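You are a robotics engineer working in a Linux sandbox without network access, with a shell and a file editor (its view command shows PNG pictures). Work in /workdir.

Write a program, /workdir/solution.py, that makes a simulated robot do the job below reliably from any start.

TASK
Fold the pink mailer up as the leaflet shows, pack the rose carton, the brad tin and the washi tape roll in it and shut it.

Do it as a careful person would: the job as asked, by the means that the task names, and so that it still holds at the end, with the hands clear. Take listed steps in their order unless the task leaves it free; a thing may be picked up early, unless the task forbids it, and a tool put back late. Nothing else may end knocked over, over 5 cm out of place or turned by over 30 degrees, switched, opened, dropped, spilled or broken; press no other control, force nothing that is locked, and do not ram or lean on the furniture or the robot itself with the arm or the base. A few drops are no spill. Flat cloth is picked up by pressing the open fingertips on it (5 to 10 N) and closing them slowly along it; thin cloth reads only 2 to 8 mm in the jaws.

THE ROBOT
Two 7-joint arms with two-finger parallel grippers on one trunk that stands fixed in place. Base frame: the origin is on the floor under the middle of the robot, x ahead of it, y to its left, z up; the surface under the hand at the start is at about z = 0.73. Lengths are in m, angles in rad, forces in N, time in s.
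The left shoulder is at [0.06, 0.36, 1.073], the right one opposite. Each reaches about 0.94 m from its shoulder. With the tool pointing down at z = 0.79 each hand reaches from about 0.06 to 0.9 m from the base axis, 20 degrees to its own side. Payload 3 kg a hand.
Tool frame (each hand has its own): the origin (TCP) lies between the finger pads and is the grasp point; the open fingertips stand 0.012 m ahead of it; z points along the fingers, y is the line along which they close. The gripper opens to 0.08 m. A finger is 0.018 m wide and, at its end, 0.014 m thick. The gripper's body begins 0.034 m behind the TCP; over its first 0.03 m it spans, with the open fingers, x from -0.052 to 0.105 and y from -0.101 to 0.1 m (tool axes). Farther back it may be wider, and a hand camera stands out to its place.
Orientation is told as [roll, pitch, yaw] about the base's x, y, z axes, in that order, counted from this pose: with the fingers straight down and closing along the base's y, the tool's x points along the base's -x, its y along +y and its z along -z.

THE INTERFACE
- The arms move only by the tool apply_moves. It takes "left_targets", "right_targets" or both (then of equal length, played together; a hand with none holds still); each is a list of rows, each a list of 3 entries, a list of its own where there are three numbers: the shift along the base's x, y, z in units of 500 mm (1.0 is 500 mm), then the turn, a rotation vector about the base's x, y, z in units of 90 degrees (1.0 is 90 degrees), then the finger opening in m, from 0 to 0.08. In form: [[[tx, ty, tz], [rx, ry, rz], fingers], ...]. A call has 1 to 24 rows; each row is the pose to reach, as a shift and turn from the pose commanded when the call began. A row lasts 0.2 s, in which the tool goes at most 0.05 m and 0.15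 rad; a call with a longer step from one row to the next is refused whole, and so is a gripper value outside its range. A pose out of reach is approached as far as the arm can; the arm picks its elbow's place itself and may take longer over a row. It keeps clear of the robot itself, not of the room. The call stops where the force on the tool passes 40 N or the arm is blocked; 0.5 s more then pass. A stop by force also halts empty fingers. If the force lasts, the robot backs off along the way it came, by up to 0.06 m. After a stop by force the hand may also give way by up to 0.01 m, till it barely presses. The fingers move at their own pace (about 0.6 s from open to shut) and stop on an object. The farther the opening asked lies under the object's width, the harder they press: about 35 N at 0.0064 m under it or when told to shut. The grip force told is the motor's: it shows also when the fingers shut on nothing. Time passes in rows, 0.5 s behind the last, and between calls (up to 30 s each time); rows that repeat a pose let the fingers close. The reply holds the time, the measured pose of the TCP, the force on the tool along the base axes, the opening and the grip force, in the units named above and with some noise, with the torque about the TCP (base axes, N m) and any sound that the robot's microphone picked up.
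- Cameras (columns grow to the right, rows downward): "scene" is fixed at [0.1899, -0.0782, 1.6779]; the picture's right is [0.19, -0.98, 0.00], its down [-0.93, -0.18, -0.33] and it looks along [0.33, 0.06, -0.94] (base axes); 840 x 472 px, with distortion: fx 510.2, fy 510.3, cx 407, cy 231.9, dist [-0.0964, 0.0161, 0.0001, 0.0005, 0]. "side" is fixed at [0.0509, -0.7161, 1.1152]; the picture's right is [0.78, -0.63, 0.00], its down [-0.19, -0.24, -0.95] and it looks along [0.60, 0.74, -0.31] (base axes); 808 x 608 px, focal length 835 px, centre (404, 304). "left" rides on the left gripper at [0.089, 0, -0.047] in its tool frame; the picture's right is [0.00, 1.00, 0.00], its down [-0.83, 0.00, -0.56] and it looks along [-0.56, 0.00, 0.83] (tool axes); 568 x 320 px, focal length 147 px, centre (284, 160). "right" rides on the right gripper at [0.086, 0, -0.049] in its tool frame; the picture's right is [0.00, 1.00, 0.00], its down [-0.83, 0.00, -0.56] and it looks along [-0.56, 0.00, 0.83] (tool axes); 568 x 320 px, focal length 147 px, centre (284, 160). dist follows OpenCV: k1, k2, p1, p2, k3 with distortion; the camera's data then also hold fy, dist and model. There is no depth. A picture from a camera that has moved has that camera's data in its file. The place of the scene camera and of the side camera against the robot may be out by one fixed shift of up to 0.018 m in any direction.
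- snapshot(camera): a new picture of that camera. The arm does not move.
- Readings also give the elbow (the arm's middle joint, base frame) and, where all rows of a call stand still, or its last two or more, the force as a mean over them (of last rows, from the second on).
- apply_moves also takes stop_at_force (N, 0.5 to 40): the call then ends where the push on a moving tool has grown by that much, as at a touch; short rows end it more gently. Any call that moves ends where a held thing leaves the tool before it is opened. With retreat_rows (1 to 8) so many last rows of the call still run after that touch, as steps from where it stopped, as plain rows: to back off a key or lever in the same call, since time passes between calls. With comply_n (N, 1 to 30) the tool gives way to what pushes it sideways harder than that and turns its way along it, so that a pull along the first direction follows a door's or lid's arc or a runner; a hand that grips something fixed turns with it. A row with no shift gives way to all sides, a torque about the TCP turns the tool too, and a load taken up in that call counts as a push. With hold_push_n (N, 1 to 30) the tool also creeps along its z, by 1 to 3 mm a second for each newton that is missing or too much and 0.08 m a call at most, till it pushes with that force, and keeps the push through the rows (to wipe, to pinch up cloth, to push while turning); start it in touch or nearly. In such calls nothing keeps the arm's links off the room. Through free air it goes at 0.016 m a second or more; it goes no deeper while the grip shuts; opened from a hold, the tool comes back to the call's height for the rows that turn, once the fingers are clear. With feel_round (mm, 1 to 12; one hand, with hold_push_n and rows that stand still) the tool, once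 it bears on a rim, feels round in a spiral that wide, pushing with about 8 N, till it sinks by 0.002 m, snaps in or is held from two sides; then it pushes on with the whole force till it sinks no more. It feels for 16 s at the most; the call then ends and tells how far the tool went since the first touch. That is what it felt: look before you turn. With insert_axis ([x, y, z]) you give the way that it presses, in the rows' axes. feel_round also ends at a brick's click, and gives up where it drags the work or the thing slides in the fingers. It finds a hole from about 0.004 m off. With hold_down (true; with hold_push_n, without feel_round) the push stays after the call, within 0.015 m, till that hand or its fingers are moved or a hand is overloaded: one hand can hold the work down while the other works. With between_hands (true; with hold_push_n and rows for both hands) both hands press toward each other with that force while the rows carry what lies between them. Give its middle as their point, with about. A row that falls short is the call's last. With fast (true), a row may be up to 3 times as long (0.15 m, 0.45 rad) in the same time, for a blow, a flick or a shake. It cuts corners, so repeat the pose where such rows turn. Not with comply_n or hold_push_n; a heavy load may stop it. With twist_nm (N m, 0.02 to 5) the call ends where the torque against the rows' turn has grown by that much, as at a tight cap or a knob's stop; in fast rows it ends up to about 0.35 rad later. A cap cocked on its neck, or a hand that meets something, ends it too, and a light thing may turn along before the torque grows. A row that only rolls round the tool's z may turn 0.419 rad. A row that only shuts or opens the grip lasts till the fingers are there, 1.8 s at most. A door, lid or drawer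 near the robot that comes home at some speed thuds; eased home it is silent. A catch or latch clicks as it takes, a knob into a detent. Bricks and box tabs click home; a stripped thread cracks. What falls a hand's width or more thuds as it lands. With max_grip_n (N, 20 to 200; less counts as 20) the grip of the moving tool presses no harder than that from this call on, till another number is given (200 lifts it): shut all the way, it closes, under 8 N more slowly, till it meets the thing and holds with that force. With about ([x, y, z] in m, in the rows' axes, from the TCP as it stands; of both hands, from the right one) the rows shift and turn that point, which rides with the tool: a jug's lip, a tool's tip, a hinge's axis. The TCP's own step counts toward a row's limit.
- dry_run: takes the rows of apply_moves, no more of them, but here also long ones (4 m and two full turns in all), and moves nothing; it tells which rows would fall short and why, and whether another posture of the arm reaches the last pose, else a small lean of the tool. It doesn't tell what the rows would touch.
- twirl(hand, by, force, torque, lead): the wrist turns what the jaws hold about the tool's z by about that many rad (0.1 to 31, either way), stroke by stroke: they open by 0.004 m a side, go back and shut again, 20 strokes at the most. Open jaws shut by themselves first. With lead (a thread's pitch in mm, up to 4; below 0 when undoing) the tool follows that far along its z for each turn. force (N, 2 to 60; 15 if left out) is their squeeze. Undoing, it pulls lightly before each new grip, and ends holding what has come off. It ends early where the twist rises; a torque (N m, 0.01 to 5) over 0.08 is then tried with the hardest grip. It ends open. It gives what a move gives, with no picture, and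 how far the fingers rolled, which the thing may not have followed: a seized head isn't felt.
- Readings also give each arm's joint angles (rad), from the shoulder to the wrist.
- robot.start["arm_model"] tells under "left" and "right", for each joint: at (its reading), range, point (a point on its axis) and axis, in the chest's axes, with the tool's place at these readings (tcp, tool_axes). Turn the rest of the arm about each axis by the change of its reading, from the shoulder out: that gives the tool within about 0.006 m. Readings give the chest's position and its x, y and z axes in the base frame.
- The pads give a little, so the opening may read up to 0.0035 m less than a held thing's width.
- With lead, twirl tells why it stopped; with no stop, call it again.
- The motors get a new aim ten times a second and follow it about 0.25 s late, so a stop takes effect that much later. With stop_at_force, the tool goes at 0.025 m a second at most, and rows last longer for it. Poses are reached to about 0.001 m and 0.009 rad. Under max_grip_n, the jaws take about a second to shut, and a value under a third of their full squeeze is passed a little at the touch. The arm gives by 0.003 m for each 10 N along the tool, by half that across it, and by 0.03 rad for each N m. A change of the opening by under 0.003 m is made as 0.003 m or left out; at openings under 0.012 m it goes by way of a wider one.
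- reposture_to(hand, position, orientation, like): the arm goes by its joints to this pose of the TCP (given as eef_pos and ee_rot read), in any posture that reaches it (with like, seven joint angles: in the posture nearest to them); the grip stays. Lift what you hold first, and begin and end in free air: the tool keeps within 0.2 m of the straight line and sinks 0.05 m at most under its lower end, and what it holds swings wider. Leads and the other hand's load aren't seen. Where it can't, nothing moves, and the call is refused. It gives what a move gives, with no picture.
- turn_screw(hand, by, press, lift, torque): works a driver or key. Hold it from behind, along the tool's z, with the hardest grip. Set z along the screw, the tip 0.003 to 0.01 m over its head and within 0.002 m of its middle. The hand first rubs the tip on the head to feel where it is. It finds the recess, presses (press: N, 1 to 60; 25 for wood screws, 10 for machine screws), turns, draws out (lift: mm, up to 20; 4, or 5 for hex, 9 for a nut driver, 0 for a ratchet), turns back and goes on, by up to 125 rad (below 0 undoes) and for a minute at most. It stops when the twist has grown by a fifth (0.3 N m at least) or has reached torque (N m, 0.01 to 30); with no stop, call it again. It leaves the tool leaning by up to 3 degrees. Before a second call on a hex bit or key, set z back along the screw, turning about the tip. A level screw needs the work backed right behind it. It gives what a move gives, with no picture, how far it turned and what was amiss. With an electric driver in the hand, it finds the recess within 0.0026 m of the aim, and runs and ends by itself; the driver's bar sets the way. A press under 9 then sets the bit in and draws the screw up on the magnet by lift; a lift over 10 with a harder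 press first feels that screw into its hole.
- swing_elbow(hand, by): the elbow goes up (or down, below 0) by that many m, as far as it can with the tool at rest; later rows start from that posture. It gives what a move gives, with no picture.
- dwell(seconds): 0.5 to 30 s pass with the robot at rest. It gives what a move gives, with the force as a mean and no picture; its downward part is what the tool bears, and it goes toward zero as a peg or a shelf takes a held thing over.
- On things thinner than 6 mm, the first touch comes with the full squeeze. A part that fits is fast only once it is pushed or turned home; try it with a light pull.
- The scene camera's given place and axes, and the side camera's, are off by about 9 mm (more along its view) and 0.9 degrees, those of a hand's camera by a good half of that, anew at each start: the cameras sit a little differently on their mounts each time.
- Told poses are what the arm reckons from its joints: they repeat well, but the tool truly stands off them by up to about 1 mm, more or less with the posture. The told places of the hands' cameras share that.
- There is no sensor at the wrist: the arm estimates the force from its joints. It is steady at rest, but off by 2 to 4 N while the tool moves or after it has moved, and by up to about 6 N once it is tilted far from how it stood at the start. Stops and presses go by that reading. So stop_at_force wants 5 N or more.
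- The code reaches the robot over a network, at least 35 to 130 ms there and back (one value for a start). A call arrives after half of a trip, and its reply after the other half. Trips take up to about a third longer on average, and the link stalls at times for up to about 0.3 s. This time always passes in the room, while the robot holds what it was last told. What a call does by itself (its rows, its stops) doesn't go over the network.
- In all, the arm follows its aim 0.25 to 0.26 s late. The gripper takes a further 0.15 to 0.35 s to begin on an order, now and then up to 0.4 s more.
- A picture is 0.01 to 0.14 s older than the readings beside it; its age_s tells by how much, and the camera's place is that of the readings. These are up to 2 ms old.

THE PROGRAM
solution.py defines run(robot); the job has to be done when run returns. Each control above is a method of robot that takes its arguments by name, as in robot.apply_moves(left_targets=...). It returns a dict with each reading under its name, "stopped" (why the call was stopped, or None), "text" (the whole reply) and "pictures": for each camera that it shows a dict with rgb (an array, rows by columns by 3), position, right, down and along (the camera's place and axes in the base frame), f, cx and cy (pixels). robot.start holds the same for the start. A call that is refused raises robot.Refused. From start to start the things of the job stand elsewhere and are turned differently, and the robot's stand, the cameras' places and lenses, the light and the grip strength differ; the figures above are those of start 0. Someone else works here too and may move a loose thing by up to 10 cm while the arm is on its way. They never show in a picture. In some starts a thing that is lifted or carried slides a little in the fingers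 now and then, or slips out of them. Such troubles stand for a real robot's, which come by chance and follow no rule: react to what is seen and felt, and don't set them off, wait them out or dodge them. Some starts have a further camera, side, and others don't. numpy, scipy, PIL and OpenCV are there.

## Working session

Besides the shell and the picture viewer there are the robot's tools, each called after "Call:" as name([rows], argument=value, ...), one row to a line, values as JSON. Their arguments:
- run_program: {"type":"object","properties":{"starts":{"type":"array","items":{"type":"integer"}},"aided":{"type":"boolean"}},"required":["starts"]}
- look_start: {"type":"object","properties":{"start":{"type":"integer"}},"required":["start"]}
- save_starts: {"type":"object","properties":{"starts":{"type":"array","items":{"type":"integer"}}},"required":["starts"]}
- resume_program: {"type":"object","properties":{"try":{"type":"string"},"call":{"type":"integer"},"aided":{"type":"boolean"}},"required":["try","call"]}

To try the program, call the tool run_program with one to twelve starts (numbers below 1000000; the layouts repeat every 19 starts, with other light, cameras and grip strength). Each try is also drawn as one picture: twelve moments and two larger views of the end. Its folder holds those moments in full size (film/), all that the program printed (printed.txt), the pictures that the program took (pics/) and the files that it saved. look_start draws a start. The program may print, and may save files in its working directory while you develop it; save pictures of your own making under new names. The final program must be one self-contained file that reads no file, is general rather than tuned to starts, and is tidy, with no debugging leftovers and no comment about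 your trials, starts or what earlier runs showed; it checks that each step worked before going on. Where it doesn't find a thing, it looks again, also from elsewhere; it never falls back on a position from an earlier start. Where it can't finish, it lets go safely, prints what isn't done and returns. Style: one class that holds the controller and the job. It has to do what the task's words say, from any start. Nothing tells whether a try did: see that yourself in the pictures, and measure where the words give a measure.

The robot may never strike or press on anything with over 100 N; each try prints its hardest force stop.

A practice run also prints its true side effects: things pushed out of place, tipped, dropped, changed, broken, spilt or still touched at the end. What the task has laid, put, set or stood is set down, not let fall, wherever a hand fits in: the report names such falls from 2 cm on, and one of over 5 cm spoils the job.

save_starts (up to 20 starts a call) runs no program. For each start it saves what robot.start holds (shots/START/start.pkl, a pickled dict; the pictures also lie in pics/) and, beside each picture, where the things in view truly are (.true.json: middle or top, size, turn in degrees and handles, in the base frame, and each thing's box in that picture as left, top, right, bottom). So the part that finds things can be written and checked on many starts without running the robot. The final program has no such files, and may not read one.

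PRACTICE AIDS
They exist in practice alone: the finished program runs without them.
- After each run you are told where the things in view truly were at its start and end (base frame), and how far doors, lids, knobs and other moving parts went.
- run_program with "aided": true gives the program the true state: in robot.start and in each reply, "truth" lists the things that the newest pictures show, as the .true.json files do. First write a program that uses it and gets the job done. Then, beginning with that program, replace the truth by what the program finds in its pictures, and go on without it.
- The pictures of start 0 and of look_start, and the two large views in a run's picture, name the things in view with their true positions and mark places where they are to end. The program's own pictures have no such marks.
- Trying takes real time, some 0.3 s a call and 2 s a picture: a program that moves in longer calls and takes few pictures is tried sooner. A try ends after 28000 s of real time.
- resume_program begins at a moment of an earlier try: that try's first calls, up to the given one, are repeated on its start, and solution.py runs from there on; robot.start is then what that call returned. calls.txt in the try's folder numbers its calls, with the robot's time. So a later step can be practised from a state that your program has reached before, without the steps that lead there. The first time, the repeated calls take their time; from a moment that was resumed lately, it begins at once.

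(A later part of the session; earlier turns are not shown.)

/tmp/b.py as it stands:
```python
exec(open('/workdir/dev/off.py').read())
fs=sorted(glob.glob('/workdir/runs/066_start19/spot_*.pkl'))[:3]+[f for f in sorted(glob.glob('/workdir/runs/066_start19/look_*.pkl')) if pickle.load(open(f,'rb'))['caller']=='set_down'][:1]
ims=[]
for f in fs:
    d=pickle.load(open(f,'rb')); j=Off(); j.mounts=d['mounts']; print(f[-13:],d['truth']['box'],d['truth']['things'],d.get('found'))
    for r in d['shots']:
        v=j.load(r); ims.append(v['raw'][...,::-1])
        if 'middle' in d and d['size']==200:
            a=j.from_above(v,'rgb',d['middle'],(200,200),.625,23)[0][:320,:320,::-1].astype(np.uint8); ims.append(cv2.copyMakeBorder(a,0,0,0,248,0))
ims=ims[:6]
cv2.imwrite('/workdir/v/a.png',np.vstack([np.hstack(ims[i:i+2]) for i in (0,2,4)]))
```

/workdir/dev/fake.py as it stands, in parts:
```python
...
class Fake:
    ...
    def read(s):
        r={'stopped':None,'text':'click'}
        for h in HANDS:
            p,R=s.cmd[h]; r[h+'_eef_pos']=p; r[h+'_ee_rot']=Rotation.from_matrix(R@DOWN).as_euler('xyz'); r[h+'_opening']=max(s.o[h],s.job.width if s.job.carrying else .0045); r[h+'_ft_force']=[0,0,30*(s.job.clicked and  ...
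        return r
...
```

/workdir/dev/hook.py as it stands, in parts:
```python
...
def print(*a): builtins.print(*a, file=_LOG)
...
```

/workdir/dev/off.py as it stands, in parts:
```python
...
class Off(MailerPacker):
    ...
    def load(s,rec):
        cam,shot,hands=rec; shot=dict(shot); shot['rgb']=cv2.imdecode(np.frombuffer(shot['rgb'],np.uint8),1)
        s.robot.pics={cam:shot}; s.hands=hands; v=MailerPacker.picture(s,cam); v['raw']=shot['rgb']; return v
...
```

```bash
cd /workdir; sed -n 74,104p runs/068_start39/log.txt | cut -c1-300; echo; sed -n 80,111p runs/068_start45/log.txt | cut -c1-300;  echo; sed -n 104,130p runs/068_start34/log.txt | cut -c1-300; ls runs/068_start39 | head -80 | tr '\n' ' '
```

```text
   #396 seat:1140 l z21.9 o9.9 g3 [-3  3 14] r z43.9 o2.9 g23 [2 0 7]
  #406 t=546 roll_side_in 1.1s q=0.55  [500. -87. -90.] tilt 1 moved [-0.2 -0.9  0.3] err [-0.1 -0.  -0.1] |  | 
== #406 t=546 set the box out
  #411 t=550 carry 1.5s q=0.49 FAILED [495. -65. -90.] tilt 1 moved [0. 0. 0.] err [0. 0. 0.] |  | 
While trying to set the box out: the mailer is not seen as expected
   peek trouble #414 [0. 0. 0.] 1 fro 89.3 bac 89.3 LFear 89.4 Lout 89.4 Ltop 89.5 Linn 89.7 RFear 89.4 RBear 89.4 Rout 89.5 Rtop 89.7 Rinn 89.5 [ 1. -1. -2.] [-0. -2.  4.] l z200.1 o79.5 g0 r z43.8 o2.9 g23
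  #426 t=564 recover 0.3s q=0.80  [495. -67. -90.]  moved [ 0. -2. -0.] err [0.5 0.6 0.3] |  | 
== #430 t=568 pack the rose carton
  #435 spot 400 roll err[0.9, 0.5, -0.0, 0.0] carton err[1.6, -0.3, -1.0, 0.5] tin err[1.1, -0.3, -0.0, 0.0]
  #441 spot 280 tin err[0.9, 2.2, -0.0, 0.0] carton err[1.4, 0.6, -1.0, 0.5]
  #450 t=590 set_down 0.2s q=0.88  [495. -67. -90.]  moved [-0.5 -0.6 -0.3] err [ 1.3  1.2 -0. ] |  | 
  #463 spot 200 carton err[1.7, -0.6, 0.0, 0.5] in[-37.  22.]
  #466 t=608 pack 0.2s q=0.82  [495. -67. -90.]  moved [-1.3 -1.2  0. ] err [ 1.2  2.1 -0.1] |  | 
== #466 t=608 pack the brad tin
  #472 spot 280 tin err[16.6, -15.4, -0.0, 0.0] MISSING ['washi tape roll']
  #476 spot 280 tin err[0.0, -0.6, -0.0, 0.0] MISSING ['washi tape roll']
  #480 spot 280 tin err[-0.7, 0.0, -0.0, 0.0] MISSING ['washi tape roll']
  #489 t=630 set_down 0.2s q=0.89  [495. -67. -90.]  moved [-1.2 -2.1  0.1] err [ 1.   1.9 -0.1] |  | 
  #499 spot 200 carton err[1.5, -0.7, 0.0, 0.5] in[-38.  22.] tin err[1.1, 0.6, -0.0, 0.0] in[22. 28.]
  #502 t=643 pack 0.2s q=0.80  [495. -67. -90.]  moved [-1.  -1.9  0.1] err [ 1.2  2.4 -0.1] |  | 
== #502 t=643 pack the washi tape roll
  #508 spot 280 roll err[0.1, 0.3, -0.0, 0.0]
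  #517 t=662 set_down 1.5s q=0.05  [ 402. -243.  -60.]  moved [ -94.2 -178.4   30.1] err [-0.   1.  -0.5] |  | 
   #518 STOP stopped in row 7 (right hand): the force on the tool passed its limit at 48 N (the readings are from after the stop) (hand on the other arm); the comm [stow:1278 set_down:1260]
   #520 heard: thud, thud
While trying to pack the washi tape roll: stopped in row 7 (right hand): the force on the tool passed its limit at 48 N (the readings are from after the stop) (hand on the other arm); the commanded pose is now the measured one
   peek trouble #526 [ -16.  -211.   -11.5] 155  [-0. -0. -1.] [-1. -1.  0.] l z114.9 o0.0 g18 r z200.6 o79.8 g0
  #537 t=691 recover 1.5s q=0.00 FAILED [ 386. -453.  -72.] tilt 155 moved [ -16.  -211.   -11.5] err [ 16.  211.   11.5] |  | 
  #545 t=698 recover 1.9s q=0.17 FAILED [ 386. -453.  -72.] tilt 155 moved [ -16.  -211.   -11.5] err [ 16.  211.   11.5] |  | 
  #553 t=708 recover 1.8s q=0.00 FAILED [ 386. -453.  -72.] tilt 155 moved [ -16.  -211.   -11.5] err [ 16.  211.   11.5] |  | 
Not done: the mailer is no longer found

  #402 t=540 roll_side_in 1.2s q=0.63  [ 489. -127.  -90.] tilt 1 moved [-1.2 -2.7 -0.1] err [ 0.5 -0.2 -0. ] |  | 
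== #402 t=540 set the box out
  #407 t=543 carry 0.2s q=0.72  [465. -90. -90.] tilt 1 moved [0. 0. 0.] err [ 0.4  0.8 -0.1] |  | 
== #410 t=550 pack the rose carton
  #415 spot 400 roll err[0.4, 0.6, -0.0, 0.0] carton err[1.6, 0.8, -1.0, 0.5] tin err[1.2, 0.2, -0.0, 0.0]
  #421 spot 280 tin err[1.0, 1.9, -0.0, 0.0] carton err[1.3, 0.3, -1.0, 0.5]
   #425 STOP stopped in row 10 (left hand): the held thing left the tool; the commanded pose is now the measured one [pack:1303 stow:1278 set_down:1256]
While trying to pack the rose carton: stopped in row 10 (left hand): the held thing left the tool; the commanded pose is now the measured one
   peek trouble #428 [-0.4 -0.8  0.1] 0 LBear 89.4 Lout 89.5 Ltop 89.8 RFear 89.4 RBear 89.4 Rout 89.5 Rtop 89.7 Rinn 89.6 [ 3. -0.  1.] [0. 0. 2.] l z58.0 o20.6 g0 r z200.2 o80.1 g0
  #440 t=581 recover 0.3s q=0.87  [465. -90. -90.]  moved [-0.4 -0.8  0.1] err [ 0.4  1.1 -0.2] |  | 
== #444 t=585 pack the rose carton
  #449 spot 400 roll err[0.5, 0.7, -0.0, 0.0] carton err[1.1, 0.5, 0.0, 0.5] tin err[1.5, 0.1, -0.0, 0.0]
  #455 spot 280 tin err[0.5, 0.4, -0.0, 0.0] carton err[1.2, -0.1, 0.0, 0.5]
  #464 t=606 set_down 0.2s q=0.87  [465. -90. -90.]  moved [-0.4 -1.1  0.2] err [ 0.8  1.  -0.4] |  | 
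  #477 spot 200 carton err[1.8, -0.4, 0.0, 0.5] in[-38.  21.]
  #480 t=624 pack 0.2s q=0.79  [465. -90. -90.]  moved [-0.8 -1.   0.4] err [ 1.2  1.7 -0.4] |  | 
== #480 t=624 pack the brad tin
  #486 spot 280 tin err[-1.1, -0.1, -0.0, 0.0] MISSING ['washi tape roll']
  #495 t=641 set_down 0.2s q=0.87  [465. -90. -90.]  moved [-1.2 -1.7  0.4] err [ 0.9  1.5 -0.5] |  | 
  #505 spot 200 carton err[2.0, -0.5, 0.0, 0.5] in[-37.  21.] tin err[1.6, 0.4, -0.0, 0.0] in[22. 29.]
  #508 t=656 pack 0.2s q=0.79  [465. -90. -90.]  moved [-0.9 -1.5  0.5] err [ 1.5  1.6 -0.3] |  | 
== #508 t=656 pack the washi tape roll
  #514 spot 280 roll err[0.6, 0.3, -0.0, 0.0]
  #523 t=672 set_down 1.6s q=0.06  [ 370. -269.  -66.]  moved [ -96.5 -180.6   24.3] err [-0.5  0.2 -0.2] |  | 
   #524 STOP stopped in row 7 (left hand): the force on the tool passed its limit at 50 N (the readings are from after the stop) (hand on the other arm); the comma [stow:1278 set_down:1260]
   #526 heard: thud
While trying to pack the washi tape roll: stopped in row 7 (left hand): the force on the tool passed its limit at 50 N (the readings are from after the stop) (hand on the other arm); the commanded pose is now the measured one
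   peek trouble #532 [ -97.5 -121.2  -68.8] 90  [ 1. -0.  2.] [-0. -0.  0.] l z114.6 o0.0 g19 r z201.1 o80.1 g0
  #543 t=701 recover 1.6s q=0.02 FAILED [ 272. -390. -135.] tilt 90 moved [ -97.5 -121.2  -68.8] err [ 97.5 121.2  68.8] |  | 
  #551 t=708 recover 1.9s q=0.04 FAILED [ 272. -390. -135.] tilt 90 moved [ -97.5 -121.2  -68.8] err [ 97.5 121.2  68.8] |  | 
  #559 t=718 recover 1.7s q=0.00 FAILED [ 272. -390. -135.] tilt 90 moved [ -97.5 -121.2  -68.8] err [ 97.5 121.2  68.8] |  | 
Not done: the mailer is no longer found

   #514 STOP stopped in row 4 (left hand): the held thing left the tool; the commanded pose is now the measured one [roll_side_in:1168]
  #524 t=717 roll_side_in 1.4s q=0.51  [ 490. -256.  -90.] tilt 1 moved [-1.6 -1.2  0.1] err [1.3 0.4 0.1] |  | 
== #524 t=717 set the box out
  #529 t=720 carry 0.3s q=0.72  [ 479. -221.  -90.] tilt 1 moved [-1. -1.  0.] err [ 0.8 -2.6 -0. ] |  | 
== #532 t=726 pack the rose carton
  #537 spot 400 roll err[0.7, -0.4, -0.0, 0.0] carton err[0.4, -0.5, 2.0, 0.5] tin err[0.0, -0.1, -0.0, 0.0]
  #543 spot 280 tin err[-0.9, -0.9, -0.0, 0.0] carton err[0.1, 0.4, 2.0, 0.5]
  #552 t=751 set_down 1.6s q=0.67  [ 401. -368.  -65.]  moved [ -78.8 -144.4   25. ] err [ 0.3  0.8 -0. ] |  | 
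   #553 force [34. 34.] [stow:1278 set_down:1260]
   #554 force [34. 34.] [pack:1303 stow:1281]
While trying to pack the rose carton: an arm fell short of its aim
   peek trouble #557 [ -45.3 -107.8    5. ] 0 bac 90.6 lid -50.7 LFear 89.4 LBear 89.4 Lout 89.5 Ltop 90.0 Linn 89.2 Rtop 87.1 [ 1. 33. -3.] [ -2. -34.   3.] l z96.0 o38.4 g17 r z201.6 o79.9 g0
  #569 t=772 recover 0.3s q=0.77  [ 356. -475.  -60.]  moved [ -45.3 -107.8    5. ] err [0.1 0.5 0.3] | lid -48 | 
== #573 t=778 set the box out
  #578 t=781 hold_front 1.3s q=0.65  [ 356. -475.  -60.]  moved [-0.1 -0.5 -0.3] err [0.9 0.6 0.4] | fro 89 | 
  #585 t=791 carry 0.2s q=0.68  [ 480. -219.  -90.]  moved [0. 1. 0.] err [1.5 1.8 0.2] |  | 
== #588 t=797 pack the rose carton
  #593 spot 400 roll err[1.0, -0.7, -0.0, 0.0] tin err[0.2, -0.1, -0.0, 0.0]
  #598 spot 400  MISSING ['rose carton']
  #603 spot 400  MISSING ['rose carton', 'brad tin']
  #608 spot 400 roll err[0.7, -0.9, -0.0, 0.0] tin err[0.1, -0.2, -0.0, 0.0]
  #613 spot 400 roll err[-1.2, -0.0, -0.0, 0.0]
  #618 spot 400 roll err[0.5, -0.1, -0.0, 0.0] carton err[53.9, 306.2, -65.0, 6.5] MISSING ['brad tin']
  #624 spot 280 roll err[0.4, 0.2, -0.0, 0.0] tin err[-0.4, 1.4, -0.0, 0.0]
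While trying to pack the rose carton: the rose carton is no longer where it was
   peek trouble #627 [-1.5 -1.8 -0.2] 0 fro 90.0 bac 90.3 lid -47.3 RFear 89.4 RBear 89.4 Rout 89.5 Rtop 87.1 Rinn 92.1 [ 0. -1. -1.] [ 1. -1. -1.] l z85.0 o58.1 g0 r z200.8 o79.9 g0
  #639 t=851 recover 0.3s q=0.80  [ 480. -219.  -90.]  moved [-1.5 -1.8 -0.2] err [1.2 0.8 0.2] |  | 
calls.txt film film.png find_0018.pkl log.txt look_0026.pkl look_0037.pkl look_0045.pkl look_0057.pkl look_0064.pkl look_0101.pkl look_0106.pkl look_0139.pkl look_0163.pkl look_0183.pkl look_0188.pkl look_0196.pkl look_0210.pkl look_0219.pkl look_0227.pkl look_0241.pkl look_0247.pkl look_0263.pkl look_0272.pkl look_0280.pkl look_0296.pkl look_0301.pkl look_0318.pkl look_0358.pkl look_0363.pkl look_0371.pkl look_0406.pkl look_0411.pkl look_0426.pkl look_0450.pkl look_0466.pkl look_0489.pkl look_0502.pkl look_0517.pkl look_0537.pkl look_0545.pkl look_0553.pkl pics printed.txt solution.py spot_0435.pkl spot_0441.pkl spot_0463.pkl spot_0472.pkl spot_0476.pkl spot_0480.pkl spot_0499.pkl spot_0508.pkl state_0018_turn_the_blank.pkl state_0037_turn_the_blank.pkl state_0057_raise_the_front_wall.pkl state_0101_raise_the_back_wall.pkl state_0183_fold_the_right_ears_in.pkl state_0210_fold_the_left_ears_in.pkl state_0241_raise_the_left_wall.pkl state_0263_raise_the_right_wall.pkl state_0296_roll_the_right_wall_in.pkl state_0358_roll_the_left_wall_in.pkl state_0406_set_the_box_out.pkl state_0430_pack_the_rose_carton.pkl state_0466_pack_the_brad_tin.pkl state_0502_pack_the_washi_tape_roll.pkl 
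```

```bash
cd /workdir; sed -n 1,32p runs/068_start34/log.txt | cut -c1-280; echo; sed -n 1,30p runs/068_start36/log.txt | cut -c1-250;  echo; sed -n 1,24p runs/068_start28/log.txt | cut -c1-280
```

```text
found [ 501.7 -247.9 -101.3] q=0.97 1s [ 501. -248. -101.] {'left': [-0.7, -1.5, -13.9, 0.1, -0.4, -0.2], 'right': [1.8, -0.0, -4.1, -0.4, 0.2, 0.1], 'scene': [0.0, 0.0, 0.0, 0.0, 0.0, 0.0]} [597.1 100.3]
== #18 t=21 turn the blank
  #26 t=30 turn_blank 0.3s q=0.94  [ 501. -248. -101.]  moved [-0.7 -0.1  0.3] err [ 0.6  0.2 -0.4] |  | 
   #31 LIMIT right j4 0.10 [turn_blank:920 stand_back:779]
   #32 LIMIT right j4 0.10 [turn_blank:920 stand_back:782 swing_to:341]
   #33 LIMIT right j4 0.10 [turn_blank:920 stand_back:782 swing_to:352]
  #38 t=58 turn_blank 0.3s q=0.97  [ 485. -210. -180.]  moved [0. 0. 0.] err [-0.1 -0.6 -0.2] |  | 
== #38 t=58 raise the front wall
  #45 t=66 raise_front 0.3s q=0.85  [ 485. -210. -180.]  moved [0.1 0.6 0.2] err [-0.1  0.1 -0.3] | fro 0 | 
   #72 STOP stopped in row 18 (right hand): the force on the tool passed its limit at 56 N (the readings are from after the stop); the commanded pose is now the m [raise_front:950]
While trying to raise the front wall: stopped in row 18 (right hand): the force on the tool passed its limit at 56 N (the readings are from after the stop); the commanded pose is now the measured one
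   peek trouble #75 [ 1.2 -3.1  0.3] 0 fro 138.7 LFear -10.3 RFear -10.3 [-0. -0.  3.] [ 0. -0.  1.] l z40.7 o29.6 g0 r z17.7 o79.9 g0
  #87 t=124 recover 0.6s q=0.92  [ 488. -231. -178.]  moved [  3.2 -18.1   2.3] err [ 0.3 -0.3 -0.3] | fro 75 bac 0 lid 0 | fro 75-24 LFear -5+5
== #91 t=128 raise the front wall
  #98 t=135 raise_front 0.3s q=0.84  [ 488. -231. -178.]  moved [-0.3  0.3  0.3] err [ 0.5  0.1 -0.5] | fro 75 | LFear -5+5
   #107 STOP stopped in row 17 (right hand): the force on the tool passed its limit at 48 N (the readings are from after the stop); the commanded pose is now the m [raise_front:950]
While trying to raise the front wall: stopped in row 17 (right hand): the force on the tool passed its limit at 48 N (the readings are from after the stop); the commanded pose is now the measured one
   peek trouble #110 [ 0.5 -3.1  0.5] 0 fro 137.5 LFear -7.2 RFear -7.2 [-0. -1.  6.] [-1. -0.  1.] l z40.7 o29.9 g0 r z17.1 o79.9 g0
  #122 t=172 recover 0.6s q=0.91  [ 493. -250. -176.]  moved [  4.5 -19.1   2.5] err [0.3 0.  0.6] | fro 77 bac 0 lid 0 | LFear -5+5
== #126 t=178 raise the back wall
  #131 t=183 hold_front 0.3s q=0.91  [ 493. -250. -176.]  moved [-0.3 -0.  -0.6] err [0.7 0.1 0.8] | fro 77 | LFear -5+5
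  #138 t=190 carry 0.3s q=0.88  [ 485. -210. -180.]  moved [0. 0. 0.] err [ 0.4 -0.5  0.2] |  | LFear -5+5
  #147 t=201 raise_back 0.3s q=0.93  [ 485. -210. -180.]  moved [-0.4  0.5 -0.2] err [-0.3 -0.6  0.2] |  | 
   #172 STOP stopped in row 8 (left hand): the force on the tool passed its limit at 40 N (the readings are from after the stop); the commanded pose is now the mea [raise_back:1020 prop_lid:981]
While trying to raise the back wall: stopped in row 8 (left hand): the force on the tool passed its limit at 40 N (the readings are from after the stop); the commanded pose is now the measured one
   peek trouble #175 [ 0.3 -2.4 -0.2] 0 fro 77.2 lid 9.6 LFear -4.9 RFear -2.2 [ 1. -0.  1.] [-1. -1. -0.] l z17.3 o79.6 g0 r z137.4 o0.0 g31
  #187 t=251 recover 0.6s q=0.91  [ 485. -211. -180.]  moved [ 0.3 -2.4 -0.2] err [ 0.5 -0.5  0.2] | fro 77 bac -0 lid 10 | fro 77-5
== #191 t=255 raise the back wall
  #196 t=258 raise_back 0.3s q=0.90  [ 485. -211. -180.]  moved [-0.5  0.5 -0.2] err [ 0.5 -0.6  0.3] |  | 
   peek prop_lid:992 #210 [-0.5  0.6 -0.3] 0 fro 77.1 lid 9.6 LFear -4.9 RFear -2.2 [-2.  4. 19.] [-1.  0.  0.] l z17.0 o79.6 g0 r z36.8 o20.7 g0
   peek prop_lid:993 #214 [-0.5  0.6 -0.3] 0 fro 77.1 lid 9.6 LFear -4.9 RFear -2.2 [-2.  3. 18.] [ 0. -2.  1.] l z17.0 o79.6 g0 r z16.4 o20.7 g0
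   peek prop_lid:994 #219 [ 0.5  0.6 -0.3] 0 fro 77.1 bac 66.8 lid 42.3 tuc 3.6 LFear -4.9 RFear -2.2 [-2.  3. 18.] [-0. -1. -0.] l z17.0 o79.6 g0 r z176.0 o20.7 g0

   #9 LIMIT right j4 0.09 [find_blank:1604 find_blank:674]
found [ 427.1  -81.4 -173.3] q=0.96 1s [ 426.  -82. -173.] {'left': [-0.2, 2.0, 2.0, -0.0, 0.1, -0.0], 'right': [2.3, 1.7, -7.0, 0.3, 0.0, -0.2], 'scene': [5.4, -0.6, 12.1, -0.5, 0.1, -0.0]} [492.4 251.4]
== #18 t=22 turn the blank
   #23 LIMIT right j4 0.03 [turn_blank:914 drive:904]
  #26 t=32 turn_blank 0.3s q=0.79  [ 426.  -82. -173.]  moved [-1.1 -0.6  0.3] err [ 0.2  0.4 -0.2] |  | 
  #37 t=52 turn_blank 0.3s q=0.97  [ 484.  -44. -180.]  moved [-1.  1.  0.] err [ 1.3  0.1 -0.4] |  | 
== #37 t=52 raise the front wall
  #44 t=60 raise_front 0.3s q=0.83  [ 484.  -44. -180.]  moved [-1.3 -0.1  0.4] err [ 1.6  0.6 -0.3] | fro -0 | 
While trying to raise the front wall: a fingertip came down on something
   peek trouble #55 [-0.6 -0.6  0.3] 0  [-2.  2. 16.] [-2. -3. 18.] l z17.5 o30.5 g2 r z17.2 o79.8 g0
  #67 t=87 recover 0.6s q=0.99  [ 485.  -44. -180.]  moved [-0.6 -0.6  0.3] err [ 0.4  0.1 -0.4] | fro 0 bac -0 lid 0 | 
== #71 t=90 raise the front wall
  #78 t=98 raise_front 0.3s q=0.83  [ 485.  -44. -180.]  moved [-0.4 -0.1  0.4] err [ 0.7  0.6 -0.3] | fro 0 | 
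While trying to raise the front wall: a fingertip came down on something
   peek trouble #89 [-0.7  0.4  0.3] 0  [ 0. -2. 17.] [-3. -3. 18.] l z17.4 o30.2 g0 r z17.0 o79.8 g0
  #101 t=124 recover 0.6s q=0.98  [ 485.  -43. -180.]  moved [-0.7  0.4  0.3] err [ 0.8 -0.6 -0.3] | fro 0 bac -0 lid 0 | 
== #105 t=128 raise the front wall
  #112 t=135 raise_front 0.3s q=0.81  [ 485.  -43. -180.]  moved [-0.8  0.6  0.3] err [ 1.  -0.  -0.3] | fro 0 | 
While trying to raise the front wall: a fingertip came down on something
   peek trouble #123 [-1.   0.   0.3] 0  [-0. -0. 19.] [-2. -3. 18.] l z17.7 o29.7 g1 r z17.0 o80.0 g0
  #135 t=162 recover 0.5s q=0.98  [ 485.  -43. -180.]  moved [-1.   0.   0.3] err [ 0.8 -0.6 -0.3] | fro 0 bac 0 lid -0 | 
== #139 t=166 raise the front wall
  #146 t=173 raise_front 0.3s q=0.81  [ 485.  -43. -180.]  moved [-0.8  0.6  0.3] err [ 1.   0.1 -0.3] | fro 0 | 
While trying to raise the front wall: a fingertip came down on something
   peek trouble #157 [-1.  -0.1  0.3] 0  [-4. -1. 21.] [-2. -3. 17.] l z17.6 o30.0 g0 r z17.1 o79.8 g0
  #169 t=200 recover 0.6s q=0.98  [ 485.  -43. -180.]  moved [-1.  -0.1  0.3] err [ 1.  -0.5 -0.3] | fro 0 bac 0 lid -0 | 
== #173 t=204 raise the front wall
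  #180 t=211 raise_front 0.3s q=0.84  [ 485.  -43. -180.]  moved [-1.   0.5  0.3] err [ 1.4 -0.2 -0.3] | fro 0 | 
While trying to raise the front wall: a fingertip came down on something
   peek trouble #190 [-1.4  0.2  0.3] 0  [-2.  0. 18.] [-1. -3. 18.] l z17.6 o30.7 g2 r z17.1 o80.0 g0

found [ 523.8 -247.2 -113.8] q=0.97 1s [ 523. -247. -114.] {'left': [2.4, 0.7, 12.2, -0.1, -0.3, -0.1], 'right': [1.4, -5.8, -5.9, -0.8, -0.0, 0.6], 'scene': [0.4, 2.5, 7.2, -0.1, 0.0, 0.0]} [543.  105.7]
== #18 t=22 turn the blank
  #26 t=31 turn_blank 0.3s q=0.93  [ 523. -247. -114.]  moved [-0.8  0.2 -0.2] err [ 0.9 -0.2  0.2] |  | 
   #31 LIMIT right j4 0.09 [turn_blank:920 stand_back:779]
   #32 LIMIT right j4 0.09 [turn_blank:920 stand_back:782 swing_to:341]
   #33 LIMIT right j4 0.09 [turn_blank:920 stand_back:782 swing_to:352]
  #38 t=58 turn_blank 0.3s q=0.98  [ 484. -215. -180.]  moved [-1.  0. -0.] err [ 0.8 -0.3 -0.1] |  | 
== #38 t=58 raise the front wall
  #45 t=66 raise_front 0.3s q=0.85  [ 484. -215. -180.]  moved [-0.8  0.3  0.1] err [ 0.9 -0.2 -0.2] | fro 0 | 
   #66 STOP stopped in row 1 (right hand): the force on the tool passed its limit at 44 N (the readings are from after the stop); the commanded pose is now the me [raise_front:945 meet_edge:804 creep:276]
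While trying to raise the front wall: stopped in row 1 (right hand): the force on the tool passed its limit at 44 N (the readings are from after the stop); the commanded pose is now the measured one
   peek trouble #69 [ 0.1 -2.8  0.2] 0  [0. 3. 0.] [-0. -0.  1.] l z13.2 o29.6 g0 r z17.4 o79.8 g0
  #81 t=105 recover 0.6s q=0.98  [ 485. -218. -180.]  moved [ 0.1 -2.8  0.2] err [ 0.6 -0.   0.3] | fro -0 bac -0 lid 0 | 
== #85 t=109 raise the front wall
  #92 t=116 raise_front 0.3s q=0.86  [ 485. -218. -180.]  moved [-0.6  0.  -0.3] err [0.8 0.1 0.2] | fro -0 | 
   #108 STOP stopped in row 1 (right hand): the force on the tool passed its limit at 40 N (the readings are from after the stop); the commanded pose is now the me [raise_front:945 meet_edge:804 creep:276]
While trying to raise the front wall: stopped in row 1 (right hand): the force on the tool passed its limit at 40 N (the readings are from after the stop); the commanded pose is now the measured one
   peek trouble #111 [ 0.2 -2.1 -0.2] 0  [ 1.  1. -2.] [-0.  2.  2.] l z13.5 o30.2 g0 r z17.5 o79.8 g0
  #123 t=150 recover 0.6s q=0.97  [ 486. -220. -180.]  moved [ 0.2 -2.1 -0.2] err [ 0.7 -0.4  0.4] | fro 0 bac -0 lid 0 | 
== #127 t=154 raise the front wall
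  #134 t=161 raise_front 0.3s q=0.85  [ 486. -220. -180.]  moved [-0.7  0.4 -0.4] err [ 0.8 -0.1  0.3] | fro 0 | 
  #165 t=212 raise_front 0.3s q=0.92  [ 487. -221. -180.]  moved [ 0.2 -0.4 -0.3] err [ 0.3 -0.2  0.6] | fro 76 | 
== #165 t=212 raise the back wall
  #170 t=216 raise_back 0.3s q=0.95  [ 487. -221. -180.]  moved [-0.3  0.2 -0.6] err [ 0.4 -0.3  0.5] |  | 
```

```bash
cd /workdir; python3 - <<'E'
import re,glob
for f in sorted(glob.glob('runs/06[2-8]*/log.txt')):
    for l in open(f):
        m=re.search(r'moved \[([^\]]*)\]',l)
        if m:
            v=[float(x) for x in m.group(1).split()]
            if max(abs(v[0]),abs(v[1]))>25 and 'recover' not in l: print(f.split('/')[1], re.sub(' +',' ',l)[:150].rstrip())
E
grep -h "spot 280" runs/06[5-8]*/log.txt | wc -l; grep -c "no longer where" runs/06[5-8]*/log.txt | grep -v ":0"
```

```text
065_start16  #668 t=861 fold_flaps 1.4s q=0.68 [452. -73. -75.] moved [-28.6 -11.6 15.7] err [-0.3 -0.5 0.4] | lid -40 tuc 39 Lwin 6 Rwin 35 | Lwin 6+97 Rwin 35+7
066_start26  #37 t=48 turn_blank 0.2s q=0.97 [ 543. -180. -113.] moved [ 29.2 -16.5 13.8] err [1.2 0.4 0.7] | |
066_start26  #160 t=241 raise_back 1.2s q=0.66 [ 473. -97. -174.] moved [-12.3 35.1 5.8] err [ 1.1 -1.4 0.6] | bac 26 lid 32 | fro 76-5 bac 26+36 lid 32-63 LBear
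066_start27  #209 t=293 raise_back 1.2s q=0.57 [ 438. -132. -165.] moved [-46.8 2.4 14.6] err [-0. -2.3 -0.2] | bac 25 lid 58 | fro 73-5 bac 25+46 lid 58-94 LBear
066_start35  #546 t=690 roll_side_in 1.2s q=0.14 FAILED [501. -15. -97.] tilt 42 moved [ 5.7 44.8 -6.8] err [ -5.7 -44.8 6.8] | | Rtop 83+7 Rinn 96-6
068_start34  #552 t=751 set_down 1.6s q=0.67 [ 401. -368. -65.] moved [ -78.8 -144.4 25. ] err [ 0.3 0.8 -0. ] | |
068_start39  #517 t=662 set_down 1.5s q=0.05 [ 402. -243. -60.] moved [ -94.2 -178.4 30.1] err [-0. 1. -0.5] | |
068_start45  #523 t=672 set_down 1.6s q=0.06 [ 370. -269. -66.] moved [ -96.5 -180.6 24.3] err [-0.5 0.2 -0.2] | |
46
runs/066_start19/log.txt:2
runs/068_start34/log.txt:5
```

```bash
cd /workdir; sed -n 50,70p runs/068_start28/calls.txt | cut -c1-260; echo ...; sed -n 96,110p runs/068_start28/calls.txt | cut -c1-200; for s in 22 24 25 28 29 32 33 34 39 45 54; do python3 - <<E
import re
L=open('runs/068_start$s/log.txt').read()
a=re.findall(r'#(\d+) t=\d+ raise_front',L); print($s,a)
E
done
```

```text
50 73.1 s apply_moves
51 73.9 s apply_moves
52 74.7 s apply_moves
53 78.0 s apply_moves
54 79.4 s apply_moves
55 80.3 s apply_moves
56 81.1 s apply_moves
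57 81.9 s apply_moves
58 82.7 s apply_moves
59 83.4 s apply_moves
60 84.2 s apply_moves
61 85.0 s apply_moves
62 85.8 s apply_moves
63 86.5 s apply_moves
64 87.3 s apply_moves
65 88.1 s apply_moves
66 89.0 s apply_moves
67 89.1 s snapshot
68 89.2 s snapshot
69 89.3 s snapshot
70 90.1 s apply_moves
...
96 122.0 s apply_moves
97 122.8 s apply_moves
98 126.1 s apply_moves
99 127.7 s apply_moves
100 128.5 s apply_moves
101 129.3 s apply_moves
102 130.0 s apply_moves
103 130.8 s apply_moves
104 131.6 s apply_moves
105 132.4 s apply_moves
106 133.1 s apply_moves
107 133.9 s apply_moves
108 134.9 s apply_moves
109 135.0 s snapshot
110 135.1 s snapshot
22 ['65', '99']
24 ['65', '99']
25 ['63', '94']
28 ['45', '92', '134', '165']
29 ['93', '127']
32 ['44', '89', '120']
33 ['65', '98']
34 ['45', '98']
39 ['64', '101']
45 ['63', '95']
54 ['63', '99']
```

```bash
cd /workdir; python3 - <<'E'
import json,glob
for s in (17,1,7,15):
    f=glob.glob(f'shots/{s}/pics/*scene.true.json')[0]
    T=json.load(open(f)); T=T['things'] if isinstance(T,dict) else T
    print(s)
    for t in T:
        if 'pink mailer ' in t['name']: continue
        print('  ',t['name'],t.get('centre'),t.get('size'),t.get('yaw'))
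E
python3 dev/b.py aided trace=meet_edge "until=raise the back wall"; cat dev/off.py | head -50
```

```text
17
   pink mailer [0.426, -0.082, 0.731] [0.166, 0.103, 0.003] -173.0
   rose carton [0.472, 0.169, 0.746] [0.054, 0.04, 0.021] 177.0
   brad tin [0.486, 0.258, 0.746] [0.044, 0.044, 0.02] 171.0
   washi tape roll [0.501, 0.347, 0.746] [0.044, 0.044, 0.02] 171.0
   small project board [0.486, 0.258, 0.733] [0.14, 0.28, 0.006] 171.0
1
   pink mailer [0.561, -0.198, 0.731] [0.166, 0.103, 0.003] -61.0
   rose carton [0.611, 0.267, 0.746] [0.054, 0.04, 0.021] 56.0
   brad tin [0.68, 0.209, 0.746] [0.044, 0.044, 0.02] 50.0
   washi tape roll [0.748, 0.151, 0.746] [0.044, 0.044, 0.02] 50.0
   small project board [0.68, 0.209, 0.733] [0.14, 0.28, 0.006] 50.0
7
   pink mailer [0.542, -0.197, 0.731] [0.166, 0.103, 0.003] -74.0
   rose carton [0.576, 0.264, 0.746] [0.054, 0.04, 0.021] 51.0
   brad tin [0.64, 0.201, 0.746] [0.044, 0.044, 0.02] 45.0
   washi tape roll [0.704, 0.137, 0.746] [0.044, 0.044, 0.02] 45.0
   small project board [0.64, 0.201, 0.733] [0.14, 0.28, 0.006] 45.0
15
   pink mailer [0.501, -0.248, 0.731] [0.166, 0.103, 0.003] -101.0
   rose carton [0.662, 0.045, 0.746] [0.054, 0.04, 0.021] -142.0
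   brad tin [0.615, 0.121, 0.746] [0.044, 0.044, 0.02] -148.0
   washi tape roll [0.567, 0.198, 0.746] [0.044, 0.044, 0.02] -148.0
   small project board [0.615, 0.121, 0.733] [0.14, 0.28, 0.006] -148.0
"""offline helpers: load the program's code, replay saved pictures"""
import sys, glob, pickle, json, time, numpy as np
SRC=''.join(open(f).read() for f in sorted(glob.glob('/workdir/src/[1-7]*.py')))
exec(compile(SRC,'SOL','exec'))
np.set_printoptions(precision=1,suppress=True,linewidth=220)
ST=pickle.load(open('/workdir/shots/0/start.pkl','rb'))
class Stub:
    class Refused(Exception): pass
    def __init__(s,start=ST): s.start=start
    def snapshot(s,camera): return {'pictures':{camera:s.pics[camera]}}
class Off(MailerPacker):
    def __init__(s,start=ST): super().__init__(Stub(start)); s.hands=None
    def measured(s,h): return s.hands[h] if getattr(s,'hands',None) else super().measured(h)
    def load(s,rec):
        cam,shot,hands=rec; shot=dict(shot); shot['rgb']=cv2.imdecode(np.frombuffer(shot['rgb'],np.uint8),1)
        s.robot.pics={cam:shot}; s.hands=hands; v=MailerPacker.picture(s,cam); v['raw']=shot['rgb']; return v
def draw(j,view,scale=2,box=None,folds=None,reach=3):
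    im=cv2.resize(np.clip(view.get('raw',view['rgb']),0,255).astype(np.uint8)[...,::-1],None,fx=scale,fy=scale,interpolation=cv2.INTER_CUBIC)
    m=cv2.resize(view['open'],None,fx=scale,fy=scale)<.5; im[m]=(im[m]*.6+[60,30,0]).astype(np.uint8)
    P=j.placed_panels(j.box if box is None else box,j.folds if folds is None else folds); rim=j.match_rim(view,P,reach)
    if rim:
        for p,f,ok,w in zip(rim['pixel'],rim['found'],rim['matched'],rim['weight']):
            good=ok and np.linalg.norm(p-f)<1.2
            cv2.circle(im,tuple((((p+.5)*scale-.5)*4).astype(int)),4,(0,160,0) if good else (0,0,255) if not ok else (255,0,0),-1,cv2.LINE_AA,2)
    return im
```

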